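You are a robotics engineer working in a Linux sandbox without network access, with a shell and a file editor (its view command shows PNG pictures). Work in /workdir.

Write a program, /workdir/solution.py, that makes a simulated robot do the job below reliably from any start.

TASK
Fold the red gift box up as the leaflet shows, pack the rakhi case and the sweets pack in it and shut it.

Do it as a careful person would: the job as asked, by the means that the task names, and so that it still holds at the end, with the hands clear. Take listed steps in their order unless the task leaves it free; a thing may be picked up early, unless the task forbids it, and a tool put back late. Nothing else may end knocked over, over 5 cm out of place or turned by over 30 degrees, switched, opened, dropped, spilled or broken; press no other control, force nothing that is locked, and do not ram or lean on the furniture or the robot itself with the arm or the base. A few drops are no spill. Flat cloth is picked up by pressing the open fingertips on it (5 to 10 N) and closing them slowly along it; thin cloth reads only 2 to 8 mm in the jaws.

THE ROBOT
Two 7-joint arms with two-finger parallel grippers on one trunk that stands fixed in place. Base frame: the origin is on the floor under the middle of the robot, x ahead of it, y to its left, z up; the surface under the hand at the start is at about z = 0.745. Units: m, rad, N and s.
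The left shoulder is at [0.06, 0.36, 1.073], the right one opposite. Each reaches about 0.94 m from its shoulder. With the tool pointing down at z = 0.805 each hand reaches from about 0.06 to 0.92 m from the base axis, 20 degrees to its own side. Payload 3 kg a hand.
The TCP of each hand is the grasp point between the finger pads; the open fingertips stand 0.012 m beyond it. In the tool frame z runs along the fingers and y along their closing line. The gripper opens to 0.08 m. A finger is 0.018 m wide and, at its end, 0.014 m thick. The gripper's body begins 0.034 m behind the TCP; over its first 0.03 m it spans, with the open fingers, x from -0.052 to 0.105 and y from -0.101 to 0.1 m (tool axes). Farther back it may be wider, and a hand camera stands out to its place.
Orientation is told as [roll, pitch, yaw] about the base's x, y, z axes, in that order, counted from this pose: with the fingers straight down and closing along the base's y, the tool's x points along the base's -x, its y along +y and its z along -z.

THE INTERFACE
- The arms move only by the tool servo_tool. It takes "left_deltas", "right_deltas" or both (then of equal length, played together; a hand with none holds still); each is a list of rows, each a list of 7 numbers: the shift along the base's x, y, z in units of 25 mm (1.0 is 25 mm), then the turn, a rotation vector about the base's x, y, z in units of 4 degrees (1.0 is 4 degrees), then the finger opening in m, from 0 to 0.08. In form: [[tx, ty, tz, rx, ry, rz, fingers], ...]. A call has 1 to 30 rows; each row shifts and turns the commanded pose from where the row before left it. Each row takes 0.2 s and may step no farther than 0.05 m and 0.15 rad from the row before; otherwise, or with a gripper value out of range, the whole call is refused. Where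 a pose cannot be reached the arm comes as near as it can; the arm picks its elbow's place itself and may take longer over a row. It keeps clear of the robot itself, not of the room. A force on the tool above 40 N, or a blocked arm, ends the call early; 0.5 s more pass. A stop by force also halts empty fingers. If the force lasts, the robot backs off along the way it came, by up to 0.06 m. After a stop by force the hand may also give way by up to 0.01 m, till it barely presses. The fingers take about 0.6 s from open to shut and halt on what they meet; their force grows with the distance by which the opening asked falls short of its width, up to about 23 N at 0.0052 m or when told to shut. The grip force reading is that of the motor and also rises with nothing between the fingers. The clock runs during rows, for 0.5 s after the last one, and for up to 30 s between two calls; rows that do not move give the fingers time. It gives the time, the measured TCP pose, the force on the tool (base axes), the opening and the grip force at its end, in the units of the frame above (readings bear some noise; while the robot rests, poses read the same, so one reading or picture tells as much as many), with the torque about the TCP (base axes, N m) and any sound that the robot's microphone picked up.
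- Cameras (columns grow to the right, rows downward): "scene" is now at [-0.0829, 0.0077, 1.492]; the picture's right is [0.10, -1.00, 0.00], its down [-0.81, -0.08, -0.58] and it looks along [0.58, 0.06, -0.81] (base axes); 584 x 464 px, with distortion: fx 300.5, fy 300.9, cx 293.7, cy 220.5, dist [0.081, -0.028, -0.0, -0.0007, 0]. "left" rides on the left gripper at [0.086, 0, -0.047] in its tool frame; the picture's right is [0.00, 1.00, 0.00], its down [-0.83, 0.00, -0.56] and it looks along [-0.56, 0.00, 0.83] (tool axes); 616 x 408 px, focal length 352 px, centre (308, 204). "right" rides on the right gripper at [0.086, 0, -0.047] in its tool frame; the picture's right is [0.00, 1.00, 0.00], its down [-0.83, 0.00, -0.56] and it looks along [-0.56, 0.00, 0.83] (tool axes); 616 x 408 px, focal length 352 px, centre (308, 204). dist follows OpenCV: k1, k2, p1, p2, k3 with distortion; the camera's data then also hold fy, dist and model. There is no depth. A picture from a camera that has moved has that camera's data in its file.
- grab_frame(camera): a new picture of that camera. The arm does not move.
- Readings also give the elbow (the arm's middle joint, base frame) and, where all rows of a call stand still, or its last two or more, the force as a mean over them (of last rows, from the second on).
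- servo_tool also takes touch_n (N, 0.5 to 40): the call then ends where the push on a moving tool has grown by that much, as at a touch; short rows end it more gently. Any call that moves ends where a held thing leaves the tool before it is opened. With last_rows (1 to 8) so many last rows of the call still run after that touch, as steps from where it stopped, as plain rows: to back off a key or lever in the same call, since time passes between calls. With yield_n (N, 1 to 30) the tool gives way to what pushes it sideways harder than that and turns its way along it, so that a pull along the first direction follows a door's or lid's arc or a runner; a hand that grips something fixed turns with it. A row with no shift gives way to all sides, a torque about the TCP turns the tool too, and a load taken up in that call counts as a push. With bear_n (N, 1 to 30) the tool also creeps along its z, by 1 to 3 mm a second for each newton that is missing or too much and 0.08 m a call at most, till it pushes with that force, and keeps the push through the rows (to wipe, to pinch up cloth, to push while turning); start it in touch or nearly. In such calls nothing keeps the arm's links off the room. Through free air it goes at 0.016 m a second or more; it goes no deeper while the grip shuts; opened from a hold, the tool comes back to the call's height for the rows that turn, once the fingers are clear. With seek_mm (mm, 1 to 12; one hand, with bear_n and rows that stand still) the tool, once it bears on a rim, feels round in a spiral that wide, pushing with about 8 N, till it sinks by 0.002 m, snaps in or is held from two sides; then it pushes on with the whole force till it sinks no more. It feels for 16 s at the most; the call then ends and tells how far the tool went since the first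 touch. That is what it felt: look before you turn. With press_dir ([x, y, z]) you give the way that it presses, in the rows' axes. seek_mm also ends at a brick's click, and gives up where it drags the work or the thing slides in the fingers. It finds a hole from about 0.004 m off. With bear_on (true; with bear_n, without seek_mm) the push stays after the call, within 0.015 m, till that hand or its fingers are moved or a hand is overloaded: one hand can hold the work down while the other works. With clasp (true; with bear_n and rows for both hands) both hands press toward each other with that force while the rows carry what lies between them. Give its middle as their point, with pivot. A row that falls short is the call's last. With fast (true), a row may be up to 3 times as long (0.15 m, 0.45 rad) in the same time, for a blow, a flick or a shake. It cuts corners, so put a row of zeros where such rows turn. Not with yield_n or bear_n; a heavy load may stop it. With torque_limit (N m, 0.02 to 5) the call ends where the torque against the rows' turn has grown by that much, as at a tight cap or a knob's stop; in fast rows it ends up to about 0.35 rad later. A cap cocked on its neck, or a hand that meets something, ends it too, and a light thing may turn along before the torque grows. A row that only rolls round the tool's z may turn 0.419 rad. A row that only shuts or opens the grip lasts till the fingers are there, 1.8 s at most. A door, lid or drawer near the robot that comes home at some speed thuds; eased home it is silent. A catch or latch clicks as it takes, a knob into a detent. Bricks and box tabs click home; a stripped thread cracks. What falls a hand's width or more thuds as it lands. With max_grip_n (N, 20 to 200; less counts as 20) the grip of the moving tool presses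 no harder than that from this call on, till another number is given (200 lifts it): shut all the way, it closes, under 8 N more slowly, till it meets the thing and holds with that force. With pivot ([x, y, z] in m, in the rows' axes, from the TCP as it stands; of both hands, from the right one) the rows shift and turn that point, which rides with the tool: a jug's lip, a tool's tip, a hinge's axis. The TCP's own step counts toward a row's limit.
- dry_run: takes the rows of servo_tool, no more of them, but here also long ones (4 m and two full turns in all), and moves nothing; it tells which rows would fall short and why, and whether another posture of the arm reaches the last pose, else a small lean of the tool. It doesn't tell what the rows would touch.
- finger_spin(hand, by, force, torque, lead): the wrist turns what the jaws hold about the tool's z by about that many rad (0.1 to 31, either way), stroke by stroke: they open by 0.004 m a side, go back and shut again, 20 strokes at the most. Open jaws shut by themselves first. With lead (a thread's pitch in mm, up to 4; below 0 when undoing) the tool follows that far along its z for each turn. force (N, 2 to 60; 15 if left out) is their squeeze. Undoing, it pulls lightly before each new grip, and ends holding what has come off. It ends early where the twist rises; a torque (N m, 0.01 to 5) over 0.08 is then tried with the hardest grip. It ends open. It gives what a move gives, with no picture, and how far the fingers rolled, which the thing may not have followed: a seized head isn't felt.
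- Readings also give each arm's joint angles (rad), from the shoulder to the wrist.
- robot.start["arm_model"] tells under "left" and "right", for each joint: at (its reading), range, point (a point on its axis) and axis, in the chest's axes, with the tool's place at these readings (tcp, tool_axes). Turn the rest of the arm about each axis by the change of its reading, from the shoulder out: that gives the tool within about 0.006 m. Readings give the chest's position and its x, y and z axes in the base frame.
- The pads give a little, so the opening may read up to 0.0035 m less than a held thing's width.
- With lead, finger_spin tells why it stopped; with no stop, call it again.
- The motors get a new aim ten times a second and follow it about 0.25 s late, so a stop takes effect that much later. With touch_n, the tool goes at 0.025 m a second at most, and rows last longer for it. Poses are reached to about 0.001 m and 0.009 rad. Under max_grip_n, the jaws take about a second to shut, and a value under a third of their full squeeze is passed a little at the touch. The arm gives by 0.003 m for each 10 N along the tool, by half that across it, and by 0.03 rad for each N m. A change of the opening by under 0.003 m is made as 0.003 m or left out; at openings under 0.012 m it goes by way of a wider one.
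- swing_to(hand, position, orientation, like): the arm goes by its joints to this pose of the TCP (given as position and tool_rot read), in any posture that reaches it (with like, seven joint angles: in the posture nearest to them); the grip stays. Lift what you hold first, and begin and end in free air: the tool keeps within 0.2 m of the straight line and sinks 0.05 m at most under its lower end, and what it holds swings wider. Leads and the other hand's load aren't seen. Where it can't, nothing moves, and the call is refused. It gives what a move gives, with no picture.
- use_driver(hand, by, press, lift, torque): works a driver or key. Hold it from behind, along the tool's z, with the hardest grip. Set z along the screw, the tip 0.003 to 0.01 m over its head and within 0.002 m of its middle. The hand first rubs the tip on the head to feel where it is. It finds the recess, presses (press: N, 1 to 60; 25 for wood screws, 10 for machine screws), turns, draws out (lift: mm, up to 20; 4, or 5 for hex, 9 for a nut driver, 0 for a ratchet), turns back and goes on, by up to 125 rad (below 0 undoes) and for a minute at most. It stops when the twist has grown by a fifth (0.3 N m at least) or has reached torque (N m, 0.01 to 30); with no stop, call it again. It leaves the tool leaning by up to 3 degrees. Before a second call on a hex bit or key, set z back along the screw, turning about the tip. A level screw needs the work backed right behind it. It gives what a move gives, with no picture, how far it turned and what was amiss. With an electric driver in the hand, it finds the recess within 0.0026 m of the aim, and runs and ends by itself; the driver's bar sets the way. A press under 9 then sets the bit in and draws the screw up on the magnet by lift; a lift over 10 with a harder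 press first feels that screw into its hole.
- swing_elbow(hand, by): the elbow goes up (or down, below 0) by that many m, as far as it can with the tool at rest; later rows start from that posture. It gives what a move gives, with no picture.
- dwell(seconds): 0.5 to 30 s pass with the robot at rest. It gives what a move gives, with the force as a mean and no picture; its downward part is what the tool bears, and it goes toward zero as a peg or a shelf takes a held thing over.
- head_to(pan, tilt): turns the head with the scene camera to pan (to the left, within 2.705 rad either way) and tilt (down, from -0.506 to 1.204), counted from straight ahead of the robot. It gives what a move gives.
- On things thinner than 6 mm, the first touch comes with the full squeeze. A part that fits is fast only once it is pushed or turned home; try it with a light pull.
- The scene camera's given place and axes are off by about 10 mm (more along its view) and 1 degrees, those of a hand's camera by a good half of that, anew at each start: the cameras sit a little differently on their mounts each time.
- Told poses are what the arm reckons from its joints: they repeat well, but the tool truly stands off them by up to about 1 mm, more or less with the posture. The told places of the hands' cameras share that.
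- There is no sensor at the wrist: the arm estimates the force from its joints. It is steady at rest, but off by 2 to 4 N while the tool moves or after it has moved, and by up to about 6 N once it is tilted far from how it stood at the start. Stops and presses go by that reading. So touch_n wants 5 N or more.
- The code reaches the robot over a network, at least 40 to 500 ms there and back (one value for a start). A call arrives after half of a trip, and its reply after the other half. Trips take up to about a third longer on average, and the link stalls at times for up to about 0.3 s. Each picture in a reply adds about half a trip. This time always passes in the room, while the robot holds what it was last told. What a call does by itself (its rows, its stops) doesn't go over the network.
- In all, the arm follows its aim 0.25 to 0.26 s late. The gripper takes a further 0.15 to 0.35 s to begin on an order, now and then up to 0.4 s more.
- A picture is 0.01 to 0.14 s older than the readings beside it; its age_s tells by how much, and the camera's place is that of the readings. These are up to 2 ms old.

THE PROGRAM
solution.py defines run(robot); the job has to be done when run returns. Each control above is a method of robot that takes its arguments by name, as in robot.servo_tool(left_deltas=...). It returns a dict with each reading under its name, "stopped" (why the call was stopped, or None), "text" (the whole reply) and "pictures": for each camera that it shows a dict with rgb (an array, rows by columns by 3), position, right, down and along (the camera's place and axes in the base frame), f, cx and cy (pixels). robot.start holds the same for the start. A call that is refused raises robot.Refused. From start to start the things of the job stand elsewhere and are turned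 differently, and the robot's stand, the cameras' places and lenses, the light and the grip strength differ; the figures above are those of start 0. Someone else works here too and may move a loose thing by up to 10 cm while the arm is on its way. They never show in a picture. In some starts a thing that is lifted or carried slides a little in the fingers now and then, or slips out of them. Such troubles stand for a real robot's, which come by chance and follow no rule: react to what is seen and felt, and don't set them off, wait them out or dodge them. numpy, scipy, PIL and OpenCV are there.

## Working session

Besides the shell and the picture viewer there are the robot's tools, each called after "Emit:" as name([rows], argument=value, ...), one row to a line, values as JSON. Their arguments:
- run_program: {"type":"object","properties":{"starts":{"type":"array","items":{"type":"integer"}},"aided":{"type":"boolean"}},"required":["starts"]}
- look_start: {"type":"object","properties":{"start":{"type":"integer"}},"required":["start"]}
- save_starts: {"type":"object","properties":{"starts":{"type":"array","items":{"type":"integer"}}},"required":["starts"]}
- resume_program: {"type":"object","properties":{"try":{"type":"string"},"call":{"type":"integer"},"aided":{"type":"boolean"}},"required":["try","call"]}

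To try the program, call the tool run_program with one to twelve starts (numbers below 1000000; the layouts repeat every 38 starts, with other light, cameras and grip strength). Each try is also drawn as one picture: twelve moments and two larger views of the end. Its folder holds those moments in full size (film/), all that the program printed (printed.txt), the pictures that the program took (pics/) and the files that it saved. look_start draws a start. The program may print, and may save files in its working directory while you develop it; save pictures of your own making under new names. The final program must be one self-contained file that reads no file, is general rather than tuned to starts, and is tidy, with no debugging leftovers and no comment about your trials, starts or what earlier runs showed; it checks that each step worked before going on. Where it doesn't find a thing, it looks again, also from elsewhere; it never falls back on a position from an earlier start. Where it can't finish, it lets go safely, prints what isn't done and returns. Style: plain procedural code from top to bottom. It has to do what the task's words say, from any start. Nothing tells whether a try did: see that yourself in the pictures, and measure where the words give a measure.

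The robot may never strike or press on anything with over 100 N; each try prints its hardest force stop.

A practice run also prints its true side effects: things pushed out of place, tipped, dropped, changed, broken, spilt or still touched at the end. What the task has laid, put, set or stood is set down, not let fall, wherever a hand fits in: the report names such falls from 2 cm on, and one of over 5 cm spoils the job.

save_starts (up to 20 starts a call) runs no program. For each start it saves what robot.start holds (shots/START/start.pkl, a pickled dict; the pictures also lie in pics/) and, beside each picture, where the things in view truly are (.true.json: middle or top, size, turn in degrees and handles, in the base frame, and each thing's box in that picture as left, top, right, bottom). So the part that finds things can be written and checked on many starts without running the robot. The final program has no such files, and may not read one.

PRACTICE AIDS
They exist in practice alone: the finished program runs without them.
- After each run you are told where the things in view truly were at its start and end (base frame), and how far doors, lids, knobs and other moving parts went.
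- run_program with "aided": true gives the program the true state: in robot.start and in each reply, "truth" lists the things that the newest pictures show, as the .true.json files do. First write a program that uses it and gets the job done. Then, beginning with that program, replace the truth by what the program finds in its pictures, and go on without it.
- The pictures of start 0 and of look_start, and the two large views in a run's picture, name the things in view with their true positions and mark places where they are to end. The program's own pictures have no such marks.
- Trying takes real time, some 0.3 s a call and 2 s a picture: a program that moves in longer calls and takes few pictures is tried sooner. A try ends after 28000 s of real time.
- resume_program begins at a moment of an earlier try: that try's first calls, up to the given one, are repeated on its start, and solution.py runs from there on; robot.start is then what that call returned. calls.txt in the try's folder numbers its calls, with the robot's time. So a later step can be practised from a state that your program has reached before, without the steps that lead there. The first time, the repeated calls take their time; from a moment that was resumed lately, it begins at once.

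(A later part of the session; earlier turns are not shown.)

Emit:
run_program(starts=[6,11,14,15,18,19,20,21,23,24], aided=true)

```text
start 6: the program ran to its end; ended at 1213 s after 607 calls; force stops 0; side effects: none; picture: runs/082_start6/film.png
truly, at the start (base frame, m): red gift box middle [0.469, -0.121, 0.746], turned -87.0 degrees; rakhi case middle [0.522, 0.162, 0.754], turned -49.0 degrees; red gift box inside top [0.471, -0.121, 0.748], turned -87.0 degrees; sweets pack middle [0.526, -0.333, 0.754], turned 44.0 degrees; red gift box left side middle [0.464, -0.017, 0.746], turned to 0.0 degrees (shut 90.0, open 0.0); red gift box left back ear middle [0.563, -0.012, 0.746], turned to 0.0 degrees (shut 90.0, open 0.0); red gift box left front ear middle [0.362, -0.022, 0.746], turned to -0.0 degrees (shut 90.0, open 0.0); red gift box left lid wing middle [0.66, -0.017, 0.746], turned to 0.0 degrees (shut 90.0, open 0.0); red gift box back wall middle [0.568, -0.116, 0.746], turned to -0.0 degrees (shut 90.0, open 0.0); red gift box right back ear middle [0.573, -0.22, 0.746], turned to 0.0 degrees (shut 90.0, open 0.0); red gift box right side middle [0.475, -0.225, 0.746], turned to 0.0 degrees (shut 90.0, open 0.0); red gift box front wall middle [0.37, -0.126, 0.746], turned to -0.0 degrees (shut 90.0, open 0.0); red gift box lid middle [0.662, -0.111, 0.746], turned to 0.0 degrees (shut 90.0, open 0.0); red gift box right lid wing middle [0.67, -0.205, 0.746], turned to 0.0 degrees (shut 90.0, open 0.0); red gift box wall top middle [0.344, -0.127, 0.746], turned to -0.0 degrees (shut 90.0, open 0.0); orange t-shirt middle [0.721, 0.355, 0.777], its own corners (two of the hem, then the upper outer ends) [[0.642, 0.35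, 0.746], [0.714, 0.358, 0.746], [0.77, 0.256, 0.746], [0.666, 0.432, 0.746]], the middle of its top edge [0.805, 0.332, 0.75], 20% lying open
truly, at the end (base frame, m): red gift box wall top middle [0.439, 0.131, 0.792], turned to 88.7 degrees (shut 90.0, open 0.0); red gift box lid flap middle [0.439, 0.123, 0.774], turned to 86.8 degrees (shut 90.0, open 0.0); red gift box back wall middle [0.438, -0.02, 0.769], turned to 87.2 degrees (shut 90.0, open 0.0); red gift box front wall middle [0.439, 0.135, 0.769], turned to 89.3 degrees (shut 90.0, open 0.0); red gift box inner wall middle [0.439, 0.127, 0.769], turned to 90.4 degrees (shut 90.0, open 0.0); red gift box lid middle [0.439, 0.051, 0.792], turned to 92.7 degrees (shut 90.0, open 0.0); red gift box left lid wing middle [0.515, 0.053, 0.775], turned to 92.8 degrees (shut 90.0, open 0.0); red gift box right lid wing middle [0.363, 0.054, 0.775], turned to 93.9 degrees (shut 90.0, open 0.0); red gift box left side middle [0.52, 0.058, 0.769], turned to 89.1 degrees (shut 90.0, open 0.0); red gift box right side middle [0.357, 0.058, 0.769], turned to 89.7 degrees (shut 90.0, open 0.0); orange t-shirt middle [0.721, 0.355, 0.777], its own corners (two of the hem, then the upper outer ends) [[0.642, 0.35, 0.746], [0.714, 0.358, 0.746], [0.77, 0.256, 0.746], [0.666, 0.432, 0.746]], the middle of its top edge [0.805, 0.332, 0.75], 20% lying open
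truly, parts that move: red gift box left side turns from 90 (shut) to 0 (open) degrees: 0 at the start, 0 to 146.5 on the way, 89.1 at the end; red gift box left back ear turns from 90 (shut) to 0 (open) degrees: 0 at the start, -27.9 to 154.4 on the way, 89.3 at the end; red gift box left front ear turns from 90 (shut) to 0 (open) degrees: -0 at the start, -27.9 to 149.3 on the way, 89.6 at the end; red gift box left lid wing turns from 90 (shut) to 0 (open) degrees: 0 at the start, 0 to 158 on the way, 92.8 at the end; red gift box back wall turns from 90 (shut) to 0 (open) degrees: -0 at the start, -1.3 to 90.6 on the way, 87.2 at the end; red gift box right back ear turns from 90 (shut) to 0 (open) degrees: 0 at the start, -35.4 to 155.3 on the way, 89.4 at the end; red gift box right side turns from 90 (shut) to 0 (open) degrees: 0 at the start, 0 to 148.3 on the way, 89.7 at the end; red gift box front wall turns from 90 (shut) to 0 (open) degrees: -0 at the start, -0.1 to 90.6 on the way, 89.3 at the end
The box is folded, packed and shut.

start 11: the program ran to its end; ended at 1292 s after 613 calls; force stops 0; side effects: none; picture: runs/082_start11/film.png
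truly, at the start (base frame, m): red gift box middle [0.573, -0.068, 0.746], turned -94.0 degrees; rakhi case middle [0.587, 0.156, 0.754], turned 154.0 degrees; red gift box inside top [0.574, -0.068, 0.748], turned -94.0 degrees; sweets pack middle [0.607, -0.267, 0.754], turned -69.0 degrees; red gift box right front ear middle [0.463, -0.164, 0.746], turned to -0.0 degrees (shut 90.0, open 0.0); red gift box right side middle [0.564, -0.172, 0.746], turned to 0.0 degrees (shut 90.0, open 0.0); red gift box left side middle [0.581, 0.036, 0.746], turned to 0.0 degrees (shut 90.0, open 0.0); red gift box left back ear middle [0.679, 0.028, 0.746], turned to 0.0 degrees (shut 90.0, open 0.0); orange t-shirt middle [0.771, 0.405, 0.777], its own corners (two of the hem, then the upper outer ends) [[0.692, 0.4, 0.746], [0.764, 0.408, 0.746], [0.82, 0.306, 0.746], [0.716, 0.482, 0.746]], the middle of its top edge [0.855, 0.382, 0.75], 20% lying open; red gift box right back ear middle [0.663, -0.179, 0.746], turned to 0.0 degrees (shut 90.0, open 0.0); red gift box left front ear middle [0.479, 0.043, 0.746], turned to -0.0 degrees (shut 90.0, open 0.0); red gift box left lid wing middle [0.776, 0.01, 0.746], turned to 0.0 degrees (shut 90.0, open 0.0); red gift box front wall middle [0.474, -0.06, 0.746], turned to -0.0 degrees (shut 90.0, open 0.0); red gift box wall top middle [0.448, -0.058, 0.746], turned to -0.0 degrees (shut 90.0, open 0.0); red gift box inner wall middle [0.422, -0.056, 0.746], turned to 0.0 degrees (shut 90.0, open 0.0); red gift box back wall middle [0.672, -0.076, 0.746], turned to -0.0 degrees (shut 90.0, open 0.0)
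truly, at the end (base frame, m): red gift box wall top middle [0.471, 0.137, 0.792], turned to 89.2 degrees (shut 90.0, open 0.0); red gift box front wall middle [0.471, 0.14, 0.769], turned to 89.3 degrees (shut 90.0, open 0.0); red gift box back wall middle [0.471, -0.014, 0.769], turned to 87.2 degrees (shut 90.0, open 0.0); red gift box lid flap middle [0.471, 0.129, 0.772], turned to 86.2 degrees (shut 90.0, open 0.0); red gift box inner wall middle [0.471, 0.133, 0.769], turned to 89.9 degrees (shut 90.0, open 0.0); red gift box lid middle [0.471, 0.056, 0.791], turned to 93.4 degrees (shut 90.0, open 0.0); red gift box right lid wing middle [0.396, 0.059, 0.774], turned to 96.2 degrees (shut 90.0, open 0.0); red gift box left lid wing middle [0.547, 0.059, 0.774], turned to 94.4 degrees (shut 90.0, open 0.0); red gift box left side middle [0.553, 0.063, 0.769], turned to 89.9 degrees (shut 90.0, open 0.0); red gift box right side middle [0.39, 0.063, 0.769], turned to 89.9 degrees (shut 90.0, open 0.0); orange t-shirt middle [0.771, 0.405, 0.777], its own corners (two of the hem, then the upper outer ends) [[0.692, 0.4, 0.746], [0.764, 0.408, 0.746], [0.82, 0.306, 0.746], [0.716, 0.482, 0.746]], the middle of its top edge [0.855, 0.382, 0.75], 20% lying open
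truly, parts that move: red gift box right front ear turns from 90 (shut) to 0 (open) degrees: -0 at the start, -46.7 to 152 on the way, 89.6 at the end; red gift box right side turns from 90 (shut) to 0 (open) degrees: 0 at the start, 0 to 151.1 on the way, 89.9 at the end; red gift box left side turns from 90 (shut) to 0 (open) degrees: 0 at the start, 0 to 151.4 on the way, 89.9 at the end; red gift box left back ear turns from 90 (shut) to 0 (open) degrees: 0 at the start, -47.8 to 159 on the way, 89.4 at the end; red gift box right back ear turns from 90 (shut) to 0 (open) degrees: 0 at the start, -46.6 to 156.3 on the way, 89.4 at the end; red gift box left front ear turns from 90 (shut) to 0 (open) degrees: -0 at the start, -47.8 to 153.2 on the way, 89.6 at the end; red gift box left lid wing turns from 90 (shut) to 0 (open) degrees: 0 at the start, 0 to 160.4 on the way, 94.4 at the end; red gift box front wall turns from 90 (shut) to 0 (open) degrees: -0 at the start, -0 to 90.6 on the way, 89.3 at the end
The box is folded, packed and shut.

start 14: the program ran to its end; ended at 1163 s after 620 calls; force stops 0; side effects: none; picture: runs/082_start14/film.png
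truly, at the start (base frame, m): red gift box middle [0.475, -0.02, 0.746], turned -89.0 degrees; rakhi case middle [0.553, 0.188, 0.754], turned -168.0 degrees; red gift box inside top [0.477, -0.02, 0.748], turned -89.0 degrees; sweets pack middle [0.553, -0.249, 0.754], turned 146.0 degrees; red gift box right back ear middle [0.576, -0.123, 0.746], turned to 0.0 degrees (shut 90.0, open 0.0); red gift box right side middle [0.477, -0.125, 0.746], turned to 0.0 degrees (shut 90.0, open 0.0); red gift box right lid wing middle [0.673, -0.111, 0.746], turned to 0.0 degrees (shut 90.0, open 0.0); red gift box right front ear middle [0.375, -0.126, 0.746], turned to -0.0 degrees (shut 90.0, open 0.0); red gift box back wall middle [0.575, -0.019, 0.746], turned to -0.0 degrees (shut 90.0, open 0.0); orange t-shirt middle [0.721, 0.405, 0.777], its own corners (two of the hem, then the upper outer ends) [[0.642, 0.4, 0.746], [0.714, 0.408, 0.746], [0.77, 0.306, 0.746], [0.666, 0.482, 0.746]], the middle of its top edge [0.805, 0.382, 0.75], 20% lying open; red gift box left back ear middle [0.572, 0.085, 0.746], turned to 0.0 degrees (shut 90.0, open 0.0); red gift box left lid wing middle [0.67, 0.077, 0.746], turned to 0.0 degrees (shut 90.0, open 0.0); red gift box lid middle [0.669, -0.017, 0.746], turned to 0.0 degrees (shut 90.0, open 0.0); red gift box left side middle [0.474, 0.084, 0.746], turned to 0.0 degrees (shut 90.0, open 0.0); red gift box front wall middle [0.376, -0.022, 0.746], turned to -0.0 degrees (shut 90.0, open 0.0); red gift box wall top middle [0.35, -0.023, 0.746], turned to -0.0 degrees (shut 90.0, open 0.0)
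truly, at the end (base frame, m): red gift box wall top middle [0.439, 0.136, 0.792], turned to 88.0 degrees (shut 90.0, open 0.0); red gift box lid flap middle [0.439, 0.127, 0.774], turned to 86.8 degrees (shut 90.0, open 0.0); red gift box front wall middle [0.439, 0.139, 0.769], turned to 89.3 degrees (shut 90.0, open 0.0); red gift box back wall middle [0.439, -0.016, 0.769], turned to 87.2 degrees (shut 90.0, open 0.0); red gift box inner wall middle [0.439, 0.132, 0.77], turned to 91.1 degrees (shut 90.0, open 0.0); red gift box lid middle [0.439, 0.055, 0.792], turned to 92.6 degrees (shut 90.0, open 0.0); red gift box left lid wing middle [0.515, 0.058, 0.775], turned to 94.6 degrees (shut 90.0, open 0.0); red gift box right lid wing middle [0.363, 0.058, 0.775], turned to 95.1 degrees (shut 90.0, open 0.0); red gift box left side middle [0.521, 0.062, 0.769], turned to 89.5 degrees (shut 90.0, open 0.0); red gift box right side middle [0.358, 0.062, 0.769], turned to 90.4 degrees (shut 90.0, open 0.0); orange t-shirt middle [0.721, 0.405, 0.777], its own corners (two of the hem, then the upper outer ends) [[0.642, 0.4, 0.746], [0.714, 0.408, 0.746], [0.77, 0.306, 0.746], [0.666, 0.482, 0.746]], the middle of its top edge [0.805, 0.382, 0.75], 20% lying open
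truly, parts that move: red gift box right back ear turns from 90 (shut) to 0 (open) degrees: 0 at the start, -46.9 to 158.2 on the way, 89.4 at the end; red gift box right side turns from 90 (shut) to 0 (open) degrees: 0 at the start, 0 to 151.2 on the way, 90.4 at the end; red gift box right lid wing turns from 90 (shut) to 0 (open) degrees: 0 at the start, 0 to 161.9 on the way, 95.1 at the end; red gift box right front ear turns from 90 (shut) to 0 (open) degrees: -0 at the start, -47 to 154 on the way, 89.6 at the end; red gift box back wall turns from 90 (shut) to 0 (open) degrees: -0 at the start, -1.6 to 90.6 on the way, 87.2 at the end; red gift box left back ear turns from 90 (shut) to 0 (open) degrees: 0 at the start, -30.4 to 154.1 on the way, 89.3 at the end; red gift box left lid wing turns from 90 (shut) to 0 (open) degrees: 0 at the start, 0 to 161.1 on the way, 94.6 at the end; red gift box lid turns from 90 (shut) to 0 (open) degrees: 0 at the start, -1.1 to 92.6 on the way, 92.6 at the end
The box is folded, packed and shut.

start 15: the program ran to its end; ended at 1092 s after 589 calls; force stops 0; side effects: none; picture: runs/082_start15/film.png
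truly, at the start (base frame, m): red gift box middle [0.534, -0.026, 0.746], turned -99.0 degrees; rakhi case middle [0.544, 0.276, 0.754], turned 127.0 degrees; red gift box inside top [0.536, -0.026, 0.748], turned -99.0 degrees; sweets pack middle [0.559, -0.245, 0.754], turned 36.0 degrees; orange t-shirt middle [0.771, 0.405, 0.777], its own corners (two of the hem, then the upper outer ends) [[0.692, 0.4, 0.746], [0.764, 0.408, 0.746], [0.82, 0.306, 0.746], [0.716, 0.482, 0.746]], the middle of its top edge [0.855, 0.382, 0.75], 20% lying open; red gift box right side middle [0.519, -0.129, 0.746], turned to 0.0 degrees (shut 90.0, open 0.0); red gift box right back ear middle [0.616, -0.143, 0.746], turned to 0.0 degrees (shut 90.0, open 0.0); red gift box right front ear middle [0.418, -0.113, 0.746], turned to -0.0 degrees (shut 90.0, open 0.0); red gift box left side middle [0.55, 0.077, 0.746], turned to 0.0 degrees (shut 90.0, open 0.0); red gift box left back ear middle [0.648, 0.062, 0.746], turned to 0.0 degrees (shut 90.0, open 0.0); red gift box left front ear middle [0.45, 0.093, 0.746], turned to -0.0 degrees (shut 90.0, open 0.0); red gift box right lid wing middle [0.714, -0.149, 0.746], turned to 0.0 degrees (shut 90.0, open 0.0); red gift box back wall middle [0.633, -0.041, 0.746], turned to -0.0 degrees (shut 90.0, open 0.0); red gift box left lid wing middle [0.743, 0.037, 0.746], turned to 0.0 degrees (shut 90.0, open 0.0); red gift box front wall middle [0.436, -0.011, 0.746], turned to -0.0 degrees (shut 90.0, open 0.0); red gift box wall top middle [0.411, -0.007, 0.746], turned to -0.0 degrees (shut 90.0, open 0.0)
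truly, at the end (base frame, m): red gift box wall top middle [0.472, 0.137, 0.792], turned to 87.7 degrees (shut 90.0, open 0.0); red gift box lid flap middle [0.472, 0.129, 0.773], turned to 86.5 degrees (shut 90.0, open 0.0); red gift box front wall middle [0.472, 0.14, 0.769], turned to 89.3 degrees (shut 90.0, open 0.0); red gift box back wall middle [0.474, -0.014, 0.769], turned to 87.2 degrees (shut 90.0, open 0.0); red gift box inner wall middle [0.472, 0.133, 0.77], turned to 91.4 degrees (shut 90.0, open 0.0); red gift box lid middle [0.473, 0.056, 0.791], turned to 93.0 degrees (shut 90.0, open 0.0); red gift box right lid wing middle [0.398, 0.058, 0.774], turned to 97.2 degrees (shut 90.0, open 0.0); red gift box left lid wing middle [0.548, 0.06, 0.774], turned to 94.2 degrees (shut 90.0, open 0.0); red gift box left side middle [0.554, 0.064, 0.769], turned to 89.7 degrees (shut 90.0, open 0.0); red gift box right side middle [0.391, 0.062, 0.769], turned to 90.3 degrees (shut 90.0, open 0.0); orange t-shirt middle [0.771, 0.405, 0.777], its own corners (two of the hem, then the upper outer ends) [[0.692, 0.4, 0.746], [0.764, 0.408, 0.746], [0.82, 0.306, 0.746], [0.716, 0.482, 0.746]], the middle of its top edge [0.855, 0.382, 0.75], 20% lying open
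truly, parts that move: red gift box right side turns from 90 (shut) to 0 (open) degrees: 0 at the start, 0 to 151.7 on the way, 90.3 at the end; red gift box right back ear turns from 90 (shut) to 0 (open) degrees: 0 at the start, -48.9 to 159 on the way, 89.4 at the end; red gift box right front ear turns from 90 (shut) to 0 (open) degrees: -0 at the start, -48.9 to 151.5 on the way, 89.6 at the end; red gift box left side turns from 90 (shut) to 0 (open) degrees: 0 at the start, 0 to 148.5 on the way, 89.7 at the end; red gift box left back ear turns from 90 (shut) to 0 (open) degrees: 0 at the start, -36.1 to 153.1 on the way, 89.4 at the end; red gift box left front ear turns from 90 (shut) to 0 (open) degrees: -0 at the start, -36.1 to 150.1 on the way, 89.6 at the end; red gift box right lid wing turns from 90 (shut) to 0 (open) degrees: 0 at the start, 0 to 165.4 on the way, 97.2 at the end; red gift box back wall turns from 90 (shut) to 0 (open) degrees: -0 at the start, -1.9 to 90.6 on the way, 87.2 at the end
The box is folded, packed and shut.

start 18: the program ran to its end; ended at 1273 s after 589 calls; force stops 0; side effects: none; picture: runs/082_start18/film.png
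truly, at the start (base frame, m): red gift box middle [0.576, -0.016, 0.746], turned -88.0 degrees; rakhi case middle [0.564, 0.202, 0.754], turned -160.0 degrees; red gift box inside top [0.578, -0.015, 0.748], turned -88.0 degrees; sweets pack middle [0.564, -0.25, 0.754], turned -33.0 degrees; red gift box right back ear middle [0.679, -0.115, 0.746], turned to 0.0 degrees (shut 90.0, open 0.0); red gift box right side middle [0.58, -0.12, 0.746], turned to 0.0 degrees (shut 90.0, open 0.0); red gift box left side middle [0.572, 0.089, 0.746], turned to 0.0 degrees (shut 90.0, open 0.0); red gift box left front ear middle [0.47, 0.084, 0.746], turned to -0.0 degrees (shut 90.0, open 0.0); red gift box right lid wing middle [0.776, -0.102, 0.746], turned to 0.0 degrees (shut 90.0, open 0.0); red gift box right front ear middle [0.478, -0.124, 0.746], turned to -0.0 degrees (shut 90.0, open 0.0); red gift box left back ear middle [0.67, 0.092, 0.746], turned to 0.0 degrees (shut 90.0, open 0.0); red gift box back wall middle [0.675, -0.012, 0.746], turned to -0.0 degrees (shut 90.0, open 0.0); orange t-shirt middle [0.771, 0.405, 0.777], its own corners (two of the hem, then the upper outer ends) [[0.692, 0.4, 0.746], [0.764, 0.408, 0.746], [0.82, 0.306, 0.746], [0.716, 0.482, 0.746]], the middle of its top edge [0.855, 0.382, 0.75], 20% lying open; red gift box lid middle [0.769, -0.008, 0.746], turned to 0.0 degrees (shut 90.0, open 0.0); red gift box front wall middle [0.477, -0.02, 0.746], turned to -0.0 degrees (shut 90.0, open 0.0); red gift box wall top middle [0.451, -0.021, 0.746], turned to -0.0 degrees (shut 90.0, open 0.0)
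truly, at the end (base frame, m): red gift box wall top middle [0.472, 0.136, 0.792], turned to 87.9 degrees (shut 90.0, open 0.0); red gift box lid flap middle [0.472, 0.127, 0.777], turned to 87.8 degrees (shut 90.0, open 0.0); red gift box front wall middle [0.472, 0.139, 0.769], turned to 89.3 degrees (shut 90.0, open 0.0); red gift box inner wall middle [0.472, 0.132, 0.77], turned to 91.2 degrees (shut 90.0, open 0.0); red gift box back wall middle [0.473, -0.015, 0.769], turned to 87.1 degrees (shut 90.0, open 0.0); red gift box lid middle [0.473, 0.055, 0.793], turned to 91.4 degrees (shut 90.0, open 0.0); red gift box left lid wing middle [0.548, 0.059, 0.776], turned to 94.4 degrees (shut 90.0, open 0.0); red gift box right lid wing middle [0.396, 0.058, 0.776], turned to 93.1 degrees (shut 90.0, open 0.0); red gift box left side middle [0.554, 0.063, 0.769], turned to 89.7 degrees (shut 90.0, open 0.0); red gift box right side middle [0.391, 0.062, 0.769], turned to 89.9 degrees (shut 90.0, open 0.0); orange t-shirt middle [0.771, 0.405, 0.777], its own corners (two of the hem, then the upper outer ends) [[0.692, 0.4, 0.746], [0.764, 0.408, 0.746], [0.82, 0.306, 0.746], [0.716, 0.482, 0.746]], the middle of its top edge [0.855, 0.382, 0.75], 20% lying open
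truly, parts that move: red gift box right back ear turns from 90 (shut) to 0 (open) degrees: 0 at the start, -38.4 to 155.5 on the way, 89.4 at the end; red gift box right side turns from 90 (shut) to 0 (open) degrees: 0 at the start, 0 to 149 on the way, 89.9 at the end; red gift box left side turns from 90 (shut) to 0 (open) degrees: 0 at the start, 0 to 147.9 on the way, 89.7 at the end; red gift box left front ear turns from 90 (shut) to 0 (open) degrees: -0 at the start, -33.8 to 146.4 on the way, 89.6 at the end; red gift box right lid wing turns from 90 (shut) to 0 (open) degrees: 0 at the start, 0 to 158.3 on the way, 93.1 at the end; red gift box right front ear turns from 90 (shut) to 0 (open) degrees: -0 at the start, -38.4 to 150.2 on the way, 89.6 at the end; red gift box left back ear turns from 90 (shut) to 0 (open) degrees: 0 at the start, -33.7 to 152.2 on the way, 89.4 at the end; red gift box back wall turns from 90 (shut) to 0 (open) degrees: -0 at the start, -1.4 to 90.6 on the way, 87.1 at the end
The box is folded, packed and shut.

start 19: the program ran to its end; ended at 1345 s after 639 calls; force stops 0; side effects: none; picture: runs/082_start19/film.png
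truly, at the start (base frame, m): red gift box middle [0.471, 0.08, 0.746], turned -109.0 degrees; rakhi case middle [0.478, 0.291, 0.754], turned -163.0 degrees; red gift box inside top [0.473, 0.079, 0.748], turned -109.0 degrees; sweets pack middle [0.44, -0.184, 0.754], turned 123.0 degrees; red gift box right back ear middle [0.531, -0.05, 0.746], turned to 0.0 degrees (shut 90.0, open 0.0); red gift box right lid wing middle [0.627, -0.072, 0.746], turned to 0.0 degrees (shut 90.0, open 0.0); red gift box left front ear middle [0.408, 0.211, 0.746], turned to -0.0 degrees (shut 90.0, open 0.0); red gift box right side middle [0.438, -0.019, 0.746], turned to 0.0 degrees (shut 90.0, open 0.0); red gift box left side middle [0.504, 0.178, 0.746], turned to 0.0 degrees (shut 90.0, open 0.0); red gift box back wall middle [0.565, 0.048, 0.746], turned to -0.0 degrees (shut 90.0, open 0.0); red gift box lid middle [0.654, 0.018, 0.746], turned to 0.0 degrees (shut 90.0, open 0.0); red gift box wall top middle [0.352, 0.12, 0.746], turned to -0.0 degrees (shut 90.0, open 0.0); red gift box front wall middle [0.377, 0.111, 0.746], turned to -0.0 degrees (shut 90.0, open 0.0); red gift box inner wall middle [0.328, 0.128, 0.746], turned to 0.0 degrees (shut 90.0, open 0.0); red gift box lid flap middle [0.739, -0.01, 0.746], turned to 0.0 degrees (shut 90.0, open 0.0); red gift box right front ear middle [0.341, 0.014, 0.746], turned to -0.0 degrees (shut 90.0, open 0.0)
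truly, at the end (base frame, m): red gift box middle [0.441, 0.04, 0.747], turned -177.0 degrees; red gift box lid flap middle [0.438, 0.104, 0.809], turned to 87.9 degrees (shut 90.0, open 0.0); red gift box wall top middle [0.437, 0.114, 0.791], turned to 95.1 degrees (shut 90.0, open 0.0); red gift box front wall middle [0.437, 0.117, 0.769], turned to 89.3 degrees (shut 90.0, open 0.0); orange t-shirt middle [0.671, 0.454, 0.777], its own corners (two of the hem, then the upper outer ends) [[0.592, 0.45, 0.746], [0.664, 0.458, 0.746], [0.72, 0.356, 0.746], [0.616, 0.531, 0.746]], the middle of its top edge [0.755, 0.432, 0.75], 20% lying open; red gift box left lid wing middle [0.517, 0.041, 0.793], turned to 93.1 degrees (shut 90.0, open 0.0); red gift box lid middle [0.442, 0.03, 0.809], turned to 80.3 degrees (shut 90.0, open 0.0); red gift box left side middle [0.523, 0.045, 0.769], turned to 89.7 degrees (shut 90.0, open 0.0); red gift box back wall middle [0.446, -0.038, 0.769], turned to 85.8 degrees (shut 90.0, open 0.0); red gift box right lid wing middle [0.366, 0.033, 0.793], turned to 94.1 degrees (shut 90.0, open 0.0); red gift box right side middle [0.36, 0.036, 0.769], turned to 90.1 degrees (shut 90.0, open 0.0)
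truly, parts that move: red gift box right back ear turns from 90 (shut) to 0 (open) degrees: 0 at the start, -44.4 to 155.6 on the way, 89.3 at the end; red gift box right lid wing turns from 90 (shut) to 0 (open) degrees: 0 at the start, 0 to 159.2 on the way, 94.1 at the end; red gift box left front ear turns from 90 (shut) to 0 (open) degrees: -0 at the start, -30.3 to 150.1 on the way, 89.6 at the end; red gift box right side turns from 90 (shut) to 0 (open) degrees: 0 at the start, 0 to 150.5 on the way, 90.1 at the end; red gift box left side turns from 90 (shut) to 0 (open) degrees: 0 at the start, 0 to 147.2 on the way, 89.7 at the end; red gift box back wall turns from 90 (shut) to 0 (open) degrees: -0 at the start, -1.5 to 90.6 on the way, 85.8 at the end; red gift box lid turns from 90 (shut) to 0 (open) degrees: 0 at the start, -1.1 to 80.3 on the way, 80.3 at the end; red gift box wall top turns from 90 (shut) to 0 (open) degrees: -0 at the start, -0 to 98.3 on the way, 95.1 at the end
Trouble while shutting the lid: a finger came down on the wall.
Trouble while shutting the lid: a finger came down on the wall.
Trouble while shutting the lid: a finger came down on the wall.
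Trouble while shutting the lid: a finger came down on the wall.
Not done: shutting the lid, end.

start 20: the program ran to its end; ended at 1311 s after 684 calls; force stops 2, the hardest at 49 N; side effects: none; picture: runs/082_start20/film.png
truly, at the start (base frame, m): red gift box middle [0.453, -0.031, 0.746], turned -84.0 degrees; rakhi case middle [0.439, 0.257, 0.754], turned -37.0 degrees; red gift box inside top [0.454, -0.031, 0.748], turned -84.0 degrees; sweets pack middle [0.458, -0.212, 0.754], turned 159.0 degrees; red gift box right back ear middle [0.561, -0.125, 0.746], turned to 0.0 degrees (shut 90.0, open 0.0); red gift box right lid wing middle [0.657, -0.105, 0.746], turned to 0.0 degrees (shut 90.0, open 0.0); red gift box right side middle [0.463, -0.135, 0.746], turned to 0.0 degrees (shut 90.0, open 0.0); red gift box back wall middle [0.551, -0.021, 0.746], turned to -0.0 degrees (shut 90.0, open 0.0); orange t-shirt middle [0.671, 0.455, 0.777], its own corners (two of the hem, then the upper outer ends) [[0.592, 0.45, 0.746], [0.664, 0.458, 0.746], [0.72, 0.356, 0.746], [0.616, 0.532, 0.746]], the middle of its top edge [0.755, 0.432, 0.75], 20% lying open; red gift box lid middle [0.645, -0.012, 0.746], turned to 0.0 degrees (shut 90.0, open 0.0); red gift box right front ear middle [0.362, -0.145, 0.746], turned to -0.0 degrees (shut 90.0, open 0.0); red gift box left back ear middle [0.54, 0.082, 0.746], turned to 0.0 degrees (shut 90.0, open 0.0); red gift box lid flap middle [0.734, -0.003, 0.746], turned to 0.0 degrees (shut 90.0, open 0.0); red gift box left lid wing middle [0.638, 0.082, 0.746], turned to 0.0 degrees (shut 90.0, open 0.0); red gift box left side middle [0.442, 0.072, 0.746], turned to 0.0 degrees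 (shut 90.0, open 0.0); red gift box front wall middle [0.354, -0.041, 0.746], turned to -0.0 degrees (shut 90.0, open 0.0)
truly, at the end (base frame, m): red gift box wall top middle [0.438, 0.135, 0.792], turned to 87.2 degrees (shut 90.0, open 0.0); red gift box lid flap middle [0.438, 0.127, 0.774], turned to 86.8 degrees (shut 90.0, open 0.0); red gift box front wall middle [0.438, 0.138, 0.769], turned to 89.3 degrees (shut 90.0, open 0.0); red gift box inner wall middle [0.438, 0.131, 0.77], turned to 91.9 degrees (shut 90.0, open 0.0); red gift box back wall middle [0.437, -0.016, 0.769], turned to 87.2 degrees (shut 90.0, open 0.0); red gift box lid middle [0.438, 0.054, 0.792], turned to 92.7 degrees (shut 90.0, open 0.0); red gift box right lid wing middle [0.362, 0.058, 0.775], turned to 94.7 degrees (shut 90.0, open 0.0); red gift box left lid wing middle [0.513, 0.057, 0.775], turned to 94.3 degrees (shut 90.0, open 0.0); red gift box left side middle [0.519, 0.061, 0.769], turned to 89.1 degrees (shut 90.0, open 0.0); red gift box right side middle [0.356, 0.062, 0.769], turned to 89.1 degrees (shut 90.0, open 0.0); orange t-shirt middle [0.671, 0.455, 0.777], its own corners (two of the hem, then the upper outer ends) [[0.592, 0.45, 0.746], [0.664, 0.458, 0.746], [0.72, 0.356, 0.746], [0.616, 0.532, 0.746]], the middle of its top edge [0.755, 0.432, 0.75], 20% lying open
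truly, parts that move: red gift box right back ear turns from 90 (shut) to 0 (open) degrees: 0 at the start, -42.1 to 155.1 on the way, 89.3 at the end; red gift box right lid wing turns from 90 (shut) to 0 (open) degrees: 0 at the start, 0 to 161.4 on the way, 94.7 at the end; red gift box right side turns from 90 (shut) to 0 (open) degrees: 0 at the start, 0 to 149.9 on the way, 89.1 at the end; red gift box back wall turns from 90 (shut) to 0 (open) degrees: -0 at the start, -2.2 to 90.6 on the way, 87.2 at the end; red gift box lid turns from 90 (shut) to 0 (open) degrees: 0 at the start, -1.3 to 92.7 on the way, 92.7 at the end; red gift box right front ear turns from 90 (shut) to 0 (open) degrees: -0 at the start, -42.2 to 150.1 on the way, 89.6 at the end; red gift box left back ear turns from 90 (shut) to 0 (open) degrees: 0 at the start, -28.6 to 150.2 on the way, 89.3 at the end; red gift box lid flap turns from 90 (shut) to 0 (open) degrees: 0 at the start, 0 to 106.6 on the way, 86.8 at the end
Trouble while turning the ears in: stopped in row 11 (right hand): the force on the tool passed its limit at 49 N (the readings are from after the stop); the commanded pose is now the measured one.
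Trouble while rolling the front wall: stopped in row 2 (left hand): the force on the tool passed its limit at 40 N (the readings are from after the stop); the commanded pose is now the measured one.
Trouble while rolling the front wall: the box does not look as it should.
The box is folded, packed and shut.

start 21: the program ran to its end; ended at 550 s after 297 calls; force stops 0; side effects: post box right back ear is still touched; picture: runs/082_start21/film.png
truly, at the start (base frame, m): red gift box middle [0.541, 0.108, 0.746], turned -69.0 degrees; rakhi case middle [0.544, 0.37, 0.754], turned -27.0 degrees; red gift box inside top [0.542, 0.109, 0.748], turned -69.0 degrees; sweets pack middle [0.581, -0.137, 0.754], turned 15.0 degrees; red gift box left back ear middle [0.595, 0.241, 0.746], turned to 0.0 degrees (shut 90.0, open 0.0); red gift box left lid wing middle [0.689, 0.267, 0.746], turned to 0.0 degrees (shut 90.0, open 0.0); red gift box left side middle [0.503, 0.205, 0.746], turned to 0.0 degrees (shut 90.0, open 0.0); red gift box right front ear middle [0.484, -0.025, 0.746], turned to -0.0 degrees (shut 90.0, open 0.0); red gift box back wall middle [0.633, 0.144, 0.746], turned to -0.0 degrees (shut 90.0, open 0.0); red gift box right side middle [0.579, 0.011, 0.746], turned to 0.0 degrees (shut 90.0, open 0.0); red gift box lid middle [0.721, 0.178, 0.746], turned to 0.0 degrees (shut 90.0, open 0.0); red gift box wall top middle [0.424, 0.063, 0.746], turned to -0.0 degrees (shut 90.0, open 0.0); red gift box front wall middle [0.448, 0.072, 0.746], turned to -0.0 degrees (shut 90.0, open 0.0); red gift box inner wall middle [0.4, 0.054, 0.746], turned to 0.0 degrees (shut 90.0, open 0.0); orange t-shirt middle [0.771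, 0.505, 0.777], its own corners (two of the hem, then the upper outer ends) [[0.692, 0.5, 0.746], [0.764, 0.508, 0.746], [0.82, 0.406, 0.746], [0.716, 0.582, 0.746]], the middle of its top edge [0.855, 0.482, 0.75], 20% lying open; red gift box left front ear middle [0.408, 0.168, 0.746], turned to -0.0 degrees (shut 90.0, open 0.0)
truly, at the end (base frame, m): red gift box middle [0.461, -0.276, 0.956], turned -80.0 degrees; rakhi case middle [0.468, 0.375, 0.754], turned 0.0 degrees; red gift box inside top [0.463, -0.275, 0.957], turned -80.0 degrees; sweets pack middle [0.467, -0.374, 0.754], turned 0.0 degrees; red gift box right back ear middle [0.545, -0.306, 1.019], turned to 80.2 degrees (shut 90.0, open 0.0); red gift box right side middle [0.473, -0.344, 1.021], turned to 61.5 degrees (shut 90.0, open 0.0); red gift box right front ear middle [0.393, -0.329, 1.02], turned to 82.8 degrees (shut 90.0, open 0.0); red gift box back wall middle [0.559, -0.259, 0.955], turned to -0.8 degrees (shut 90.0, open 0.0); red gift box left back ear middle [0.524, -0.204, 0.946], turned to 86.1 degrees (shut 90.0, open 0.0); red gift box left side middle [0.447, -0.195, 0.933], turned to 88.8 degrees (shut 90.0, open 0.0); red gift box front wall middle [0.363, -0.293, 0.956], turned to -0.1 degrees (shut 90.0, open 0.0); red gift box left front ear middle [0.376, -0.232, 0.948], turned to 84.0 degrees (shut 90.0, open 0.0); red gift box right lid wing middle [0.668, -0.322, 1.003], turned to 1.2 degrees (shut 90.0, open 0.0); red gift box wall top middle [0.338, -0.297, 0.956], turned to 0.2 degrees (shut 90.0, open 0.0); red gift box lid middle [0.652, -0.244, 0.954], turned to -0.1 degrees (shut 90.0, open 0.0); red gift box inner wall middle [0.313, -0.302, 0.957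], turned to -0.1 degrees (shut 90.0, open 0.0)
truly, parts that move: red gift box left back ear turns from 90 (shut) to 0 (open) degrees: 0 at the start, -42 to 154.4 on the way, 86.1 at the end; red gift box left lid wing turns from 90 (shut) to 0 (open) degrees: 0 at the start, 0 to 1.6 on the way, 1.3 at the end; red gift box left side turns from 90 (shut) to 0 (open) degrees: 0 at the start, 0 to 149.9 on the way, 88.8 at the end; red gift box right front ear turns from 90 (shut) to 0 (open) degrees: -0 at the start, -44.7 to 148.8 on the way, 82.8 at the end; red gift box back wall turns from 90 (shut) to 0 (open) degrees: -0 at the start, -0.8 to 5.6 on the way, -0.8 at the end; red gift box right side turns from 90 (shut) to 0 (open) degrees: 0 at the start, 0 to 150.6 on the way, 61.5 at the end; red gift box lid turns from 90 (shut) to 0 (open) degrees: 0 at the start, -0.1 to 0.2 on the way, -0.1 at the end; red gift box wall top turns from 90 (shut) to 0 (open) degrees: -0 at the start, -0.1 to 0.4 on the way, 0.2 at the end
Trouble while rolling the front wall: the box does not look as it should.
Trouble while rolling the front wall: a hand could not reach its place.
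Trouble while rolling the front wall: a hand could not reach its place.
Trouble while rolling the front wall: a hand could not reach its place.
Not done: rolling the front wall, creasing the lid, raising the back wall, folding the wings, folding the flap, packing the gifts, shutting the lid, end.

start 23: the program ran to its end; ended at 1081 s after 573 calls; force stops 0; side effects: none; picture: runs/082_start23/film.png
truly, at the start (base frame, m): red gift box middle [0.56, 0.056, 0.746], turned -63.0 degrees; rakhi case middle [0.529, 0.374, 0.754], turned -111.0 degrees; red gift box inside top [0.562, 0.057, 0.748], turned -63.0 degrees; sweets pack middle [0.555, -0.229, 0.754], turned 176.0 degrees; red gift box left side middle [0.514, 0.149, 0.746], turned to 0.0 degrees (shut 90.0, open 0.0); red gift box right side middle [0.607, -0.037, 0.746], turned to 0.0 degrees (shut 90.0, open 0.0); red gift box left back ear middle [0.602, 0.193, 0.746], turned to 0.0 degrees (shut 90.0, open 0.0); red gift box right front ear middle [0.516, -0.082, 0.746], turned to -0.0 degrees (shut 90.0, open 0.0); red gift box left front ear middle [0.423, 0.103, 0.746], turned to -0.0 degrees (shut 90.0, open 0.0); red gift box right back ear middle [0.695, 0.008, 0.746], turned to 0.0 degrees (shut 90.0, open 0.0); red gift box left lid wing middle [0.693, 0.229, 0.746], turned to 0.0 degrees (shut 90.0, open 0.0); red gift box back wall middle [0.649, 0.101, 0.746], turned to -0.0 degrees (shut 90.0, open 0.0); red gift box front wall middle [0.472, 0.012, 0.746], turned to -0.0 degrees (shut 90.0, open 0.0); red gift box wall top middle [0.449, 0.0, 0.746], turned to -0.0 degrees (shut 90.0, open 0.0); red gift box inner wall middle [0.426, -0.011, 0.746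], turned to 0.0 degrees (shut 90.0, open 0.0); red gift box right lid wing middle [0.778, 0.06, 0.746], turned to 0.0 degrees (shut 90.0, open 0.0)
truly, at the end (base frame, m): red gift box wall top middle [0.472, 0.135, 0.792], turned to 87.7 degrees (shut 90.0, open 0.0); red gift box lid flap middle [0.472, 0.127, 0.775], turned to 87.1 degrees (shut 90.0, open 0.0); red gift box front wall middle [0.472, 0.138, 0.769], turned to 89.3 degrees (shut 90.0, open 0.0); red gift box back wall middle [0.472, -0.016, 0.769], turned to 87.2 degrees (shut 90.0, open 0.0); red gift box inner wall middle [0.472, 0.131, 0.77], turned to 91.3 degrees (shut 90.0, open 0.0); red gift box lid middle [0.472, 0.054, 0.792], turned to 92.3 degrees (shut 90.0, open 0.0); red gift box right lid wing middle [0.396, 0.057, 0.775], turned to 94.3 degrees (shut 90.0, open 0.0); red gift box left lid wing middle [0.547, 0.057, 0.775], turned to 95.0 degrees (shut 90.0, open 0.0); red gift box left side middle [0.553, 0.062, 0.769], turned to 90.5 degrees (shut 90.0, open 0.0); red gift box right side middle [0.39, 0.062, 0.769], turned to 89.1 degrees (shut 90.0, open 0.0)
truly, parts that move: red gift box left side turns from 90 (shut) to 0 (open) degrees: 0 at the start, 0 to 151.9 on the way, 90.5 at the end; red gift box right side turns from 90 (shut) to 0 (open) degrees: 0 at the start, 0 to 146.7 on the way, 89.1 at the end; red gift box left back ear turns from 90 (shut) to 0 (open) degrees: 0 at the start, -49.4 to 156.7 on the way, 89.4 at the end; red gift box right front ear turns from 90 (shut) to 0 (open) degrees: -0 at the start, -28.2 to 147.8 on the way, 89.6 at the end; red gift box left front ear turns from 90 (shut) to 0 (open) degrees: -0 at the start, -49.4 to 150.2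 on the way, 89.6 at the end; red gift box right back ear turns from 90 (shut) to 0 (open) degrees: 0 at the start, -28.1 to 153.7 on the way, 89.3 at the end; red gift box left lid wing turns from 90 (shut) to 0 (open) degrees: 0 at the start, 0 to 161.9 on the way, 95 at the end; red gift box back wall turns from 90 (shut) to 0 (open) degrees: -0 at the start, -1.9 to 90.6 on the way, 87.2 at the end
The box is folded, packed and shut.

start 24: the program ran to its end; ended at 1211 s after 616 calls; force stops 1, the hardest at 46 N; side effects: none; picture: runs/082_start24/film.png
truly, at the start (base frame, m): red gift box middle [0.569, -0.035, 0.746], turned -101.0 degrees; rakhi case middle [0.573, 0.204, 0.754], turned -63.0 degrees; red gift box inside top [0.571, -0.035, 0.748], turned -101.0 degrees; sweets pack middle [0.539, -0.242, 0.754], turned -58.0 degrees; red gift box left front ear middle [0.489, 0.087, 0.746], turned to -0.0 degrees (shut 90.0, open 0.0); red gift box right back ear middle [0.647, -0.155, 0.746], turned to 0.0 degrees (shut 90.0, open 0.0); red gift box left side middle [0.589, 0.068, 0.746], turned to 0.0 degrees (shut 90.0, open 0.0); red gift box right side middle [0.55, -0.137, 0.746], turned to 0.0 degrees (shut 90.0, open 0.0); red gift box right lid wing middle [0.744, -0.164, 0.746], turned to 0.0 degrees (shut 90.0, open 0.0); red gift box right front ear middle [0.45, -0.118, 0.746], turned to -0.0 degrees (shut 90.0, open 0.0); red gift box left back ear middle [0.686, 0.049, 0.746], turned to 0.0 degrees (shut 90.0, open 0.0); red gift box back wall middle [0.667, -0.053, 0.746], turned to -0.0 degrees (shut 90.0, open 0.0); orange t-shirt middle [0.771, 0.405, 0.777], its own corners (two of the hem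, then the upper outer ends) [[0.692, 0.4, 0.746], [0.764, 0.408, 0.746], [0.82, 0.306, 0.746], [0.716, 0.482, 0.746]], the middle of its top edge [0.855, 0.382, 0.75], 20% lying open; red gift box front wall middle [0.472, -0.016, 0.746], turned to -0.0 degrees (shut 90.0, open 0.0); red gift box wall top middle [0.446, -0.011, 0.746], turned to -0.0 degrees (shut 90.0, open 0.0); red gift box inner wall middle [0.421, -0.006, 0.746], turned to 0.0 degrees (shut 90.0, open 0.0)
truly, at the end (base frame, m): red gift box wall top middle [0.473, 0.135, 0.792], turned to 88.1 degrees (shut 90.0, open 0.0); red gift box lid flap middle [0.473, 0.127, 0.775], turned to 87.1 degrees (shut 90.0, open 0.0); red gift box front wall middle [0.473, 0.138, 0.769], turned to 89.3 degrees (shut 90.0, open 0.0); red gift box back wall middle [0.473, -0.016, 0.769], turned to 87.2 degrees (shut 90.0, open 0.0); red gift box inner wall middle [0.473, 0.131, 0.77], turned to 91.0 degrees (shut 90.0, open 0.0); red gift box lid middle [0.473, 0.054, 0.792], turned to 92.3 degrees (shut 90.0, open 0.0); red gift box right lid wing middle [0.397, 0.057, 0.775], turned to 93.5 degrees (shut 90.0, open 0.0); red gift box left lid wing middle [0.548, 0.057, 0.775], turned to 95.0 degrees (shut 90.0, open 0.0); red gift box right side middle [0.391, 0.062, 0.769], turned to 89.6 degrees (shut 90.0, open 0.0); red gift box left side middle [0.554, 0.062, 0.769], turned to 90.3 degrees (shut 90.0, open 0.0); orange t-shirt middle [0.771, 0.405, 0.777], its own corners (two of the hem, then the upper outer ends) [[0.692, 0.4, 0.746], [0.764, 0.408, 0.746], [0.82, 0.306, 0.746], [0.716, 0.482, 0.746]], the middle of its top edge [0.855, 0.382, 0.75], 20% lying open
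truly, parts that move: red gift box left front ear turns from 90 (shut) to 0 (open) degrees: -0 at the start, -46.9 to 147.3 on the way, 89.6 at the end; red gift box right back ear turns from 90 (shut) to 0 (open) degrees: 0 at the start, -37.8 to 155.5 on the way, 89.4 at the end; red gift box left side turns from 90 (shut) to 0 (open) degrees: 0 at the start, 0 to 151.2 on the way, 90.3 at the end; red gift box right side turns from 90 (shut) to 0 (open) degrees: 0 at the start, 0 to 148.9 on the way, 89.6 at the end; red gift box right lid wing turns from 90 (shut) to 0 (open) degrees: 0 at the start, 0 to 159.9 on the way, 93.5 at the end; red gift box right front ear turns from 90 (shut) to 0 (open) degrees: -0 at the start, -37.9 to 151.5 on the way, 89.6 at the end; red gift box left back ear turns from 90 (shut) to 0 (open) degrees: 0 at the start, -46.9 to 157.6 on the way, 89.4 at the end; red gift box back wall turns from 90 (shut) to 0 (open) degrees: -0 at the start, -1.6 to 90.6 on the way, 87.2 at the end
Trouble while folding the flap: stopped in row 12 (right hand): the force on the tool passed its limit at 46 N (the readings are from after the stop); the commanded pose is now the measured one.
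The box is folded, packed and shut.
```

```bash
cd /workdir && cat dev/st.sh; bash dev/st.sh 082_start19 11 12 | cut -c1-220 | head -70
```

```text
# st.sh RUNDIRprefix fromstep tostep [width]
sed -E 's/  +/ /g; s/\[ /[/g' /workdir/runs/$1/log.txt | awk "/^== step $2 /{p=1} /^== step $3 /{p=0} p" | cut -c1-${4:-170}
== step 11 shut_lid t=1166 call=560 
#574 t=1194 survey ok=0.91 box(438,60,-180) err(-0.1,0.4,-0.0) BW=35 LID=2/-0 FL=64/64 1.8s
#601 t=1260 survey ok=0.85 box(437,64,-180) err(0.4,-0.4,0.0) BW=87/86 LID=78/80 1.8s
 #603 glance right [1.4 0.3 -0. ] box(439,64,-180) err(1.8,-0.1,0.0)
 STOP #605 pinch<hold_front stopped in row 3 (right hand): the force on the tool changed by as much as was a [0.06, -0.28, 0.07, 2.44, 0.02, 0.98, -1.45] [0.98, 0.51, -0.
FAIL #605 RuntimeError('a finger came down on the wall')
#612 t=1282 survey ok=0.55 box(440,53,-177) err(-0.2,10.7,-0.5) BW=70/86 LID=94/80 1.9s
#612 t=1282 survey ok=0.12 box(464,66,-195) err(5.0,-46.1,-17.9) BW=88/86 LID=78/80 0.2s
#612 t=1282 survey ok=0.84 box(440,42,-178) err(0.2,0.2,-0.5) BW=87/86 LID=78/80 1.8s
== step 11 shut_lid t=1282 call=612 LBE=89 RBE=89 WT=94 IW=84 BW=86 LID=80 FL=88
 STOP #616 pinch<hold_front stopped in row 2 (right hand): the force on the tool changed by as much as was a [0.09, -0.29, 0.04, 2.45, 0.02, 0.97, -1.45] [0.66, 0.48, 0.2
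FAIL #616 RuntimeError('a finger came down on the wall')
#622 t=1305 survey ok=0.86 box(440,43,-178) err(0.5,-0.1,-0.6) BW=87/86 LID=78/80 1.6s
== step 11 shut_lid t=1305 call=622 
 #624 glance right [1.3 0.5 0. ] box(442,43,-178) err(1.8,0.4,-0.5)
 STOP #626 pinch<hold_front stopped in row 3 (right hand): the force on the tool changed by as much as was a [0.11, -0.28, 0.02, 2.44, 0.01, 0.98, -1.45] [0.65, 0.49, 0.3
FAIL #626 RuntimeError('a finger came down on the wall')
#632 t=1326 survey ok=0.87 box(441,39,-177) err(0.4,-0.6,0.2) BW=87/86 LID=78/80 1.9s
== step 11 shut_lid t=1326 call=632 
 STOP #636 pinch<hold_front stopped in row 3 (right hand): the force on the tool changed by as much as was a [0.12, -0.28, 0.01, 2.44, 0.0, 0.98, -1.44] [0.64, 0.48, 0.3,
FAIL #636 RuntimeError('a finger came down on the wall')
END t=1345 box(442,40,-177) err(1.3,0.4,0.3) LS=90 RS=90 LFE=90 RFE=90 LBE=89 RBE=89 FW=89 WT=95 IW=84 BW=86 LID=80 LW=93 RW=94 FL=88 edge 249.0
```

```bash
cd /workdir && bash dev/st.sh 082_start21 4 6 | cut -c1-220 | head -70; cat dev/pm.py | head -30
```

```text
== step 4 turn_ears_in t=341 call=188 LS=89 RS=89 LFE=-20 RFE=-21 LBE=-20 RBE=-21
#215 t=398 survey ok=0.91 box(511,11,-91) err(1.2,0.2,-0.3) LS=90/89 LFE=84/84 LBE=90/86 0.7s
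#242 t=456 survey ok=0.90 box(510,11,-91) err(1.5,-0.3,-0.3) RS=90/90 RFE=83/83 RBE=88/88 0.7s
== step 5 roll_front t=456 call=242 LFE=84 RFE=83 LBE=86 RBE=88
 STOP #255 swing<tip_box stopped in row 6 (right hand): the held thing left the tool; the commanded pose [0.61, 0.39, 0.08, 2.59, -0.2, 0.16, -0.71] [0.93, 0.49, -0.37, 2
 STOP #259 swing<tip_box stopped in row 3 (right hand): the force on the tool changed by as much as was a [0.51, -0.14, 0.24, 2.63, 0.06, 0.64, -0.9] [0.53, 0.61, 0.01, 1
#264 t=488 survey ok=0.08 box(506,0,-81) err(37.3,107.2,-2.5) TILT30 RS=90/62 RBE=88/79 FW=65/-0 WT=45/0 IW=0/-0 1.1s
#264 t=488 survey ok=0.04 box(495,27,-88) err(25.9,133.6,-9.0) TILT30 RS=90/62 RBE=88/79 FW=50/-0 WT=60/0 IW=0/-0 1.2s
#271 t=497 survey ok=0.08 box(381,-137,-80) err(49.3,110.7,-1.2) TILT31 RS=90/62 RBE=88/80 FW=90/-0 WT=90/0 IW=90/-0 1.2s
#271 t=497 survey ok=0.04 box(360,-118,-87) err(27.8,129.6,-7.6) TILT31 RS=90/62 RBE=88/80 FW=50/-0 WT=15/0 IW=45/-0 1.2s
#278 t=508 survey ok=0.04 box(510,-282,12) err(37.4,80.3,92.1) TILT31 RS=90/62 RBE=88/80 FW=35/-0 WT=30/0 IW=15/-0 1.0s
#278 t=508 survey ok=0.01 box(455,-205,10) err(-17.6,156.6,90.2) TILT31 RS=90/62 RBE=88/80 FW=55/-0 WT=0/0 IW=0/-0 1.1s
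FAIL #282 RuntimeError('the box does not look as it should')
 NOTE #286 glide<travel left hand out of reach, approached as far as the arm can: row 14 (row 14: the arm is stretched; short by 0.024 m and 0.0 rad)
FAIL in recover #286 RuntimeError('a hand could not reach its place')
 NOTE #288 let_go<recover left hand out of reach, approached as far as the arm can: row 4 (row 4: the arm is stretched; short by 0.006 m and 0.0 rad)
 NOTE #290 glide<travel left hand out of reach, approached as far as the arm can: row 14 (row 14: the arm is stretched; short by 0.027 m and 0.0 rad)
FAIL in recover #290 RuntimeError('a hand could not reach its place')
 NOTE #292 let_go<recover left hand out of reach, approached as far as the arm can: row 3 (row 3: the arm is stretched; short by 0.005 m and 0.0 rad)
 NOTE #294 glide<travel left hand out of reach, approached as far as the arm can: row 14 (row 14: the arm is stretched; short by 0.025 m and 0.0 rad)
FAIL in recover #294 RuntimeError('a hand could not reach its place')
 NOTE #296 let_go left hand out of reach, approached as far as the arm can: row 3 (row 3: the arm is stretched; short by 0.006 m and 0.0 rad)
END t=550 box(657,-364,-84) err(195.9,-88.2,-4.1) TILT31 LS=89 RS=62 LFE=84 RFE=83 LBE=86 RBE=80 FW=-0 WT=0 IW=-0 BW=-1 LID=-0 LW=1 RW=1 FL=-0 edge 349.0
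"""pm.py RUNDIR call... -> /tmp/m.png (pictures by call number)"""
import sys,cv2,numpy as np,glob,os
def pics_by_call(d):
    calls=[int(l.split()[0]) for l in open(d+'/calls.txt') if 'grab_frame' in l]
    ps=sorted(glob.glob(d+'/pics/*.png'),key=lambda p:int(os.path.basename(p).split('_')[0]))
    return dict(zip(calls[::-1],ps[::-1])),len(calls),len(ps)
if __name__=='__main__':
    m,a,b=pics_by_call(sys.argv[1]); print(a,b)
    ims=[]
    for c in sys.argv[2:]:
        p=m[int(c)]; i=cv2.resize(cv2.imread(p),(500,331)); cv2.putText(i,c+' '+os.path.basename(p),(5,18),0,0.6,(255,255,0),2); ims.append(i)
    while len(ims)%3: ims.append(ims[0]*0)
    cv2.imwrite('/tmp/m.png',np.vstack([np.hstack(ims[i:i+3]) for i in range(0,len(ims),3)]))
```

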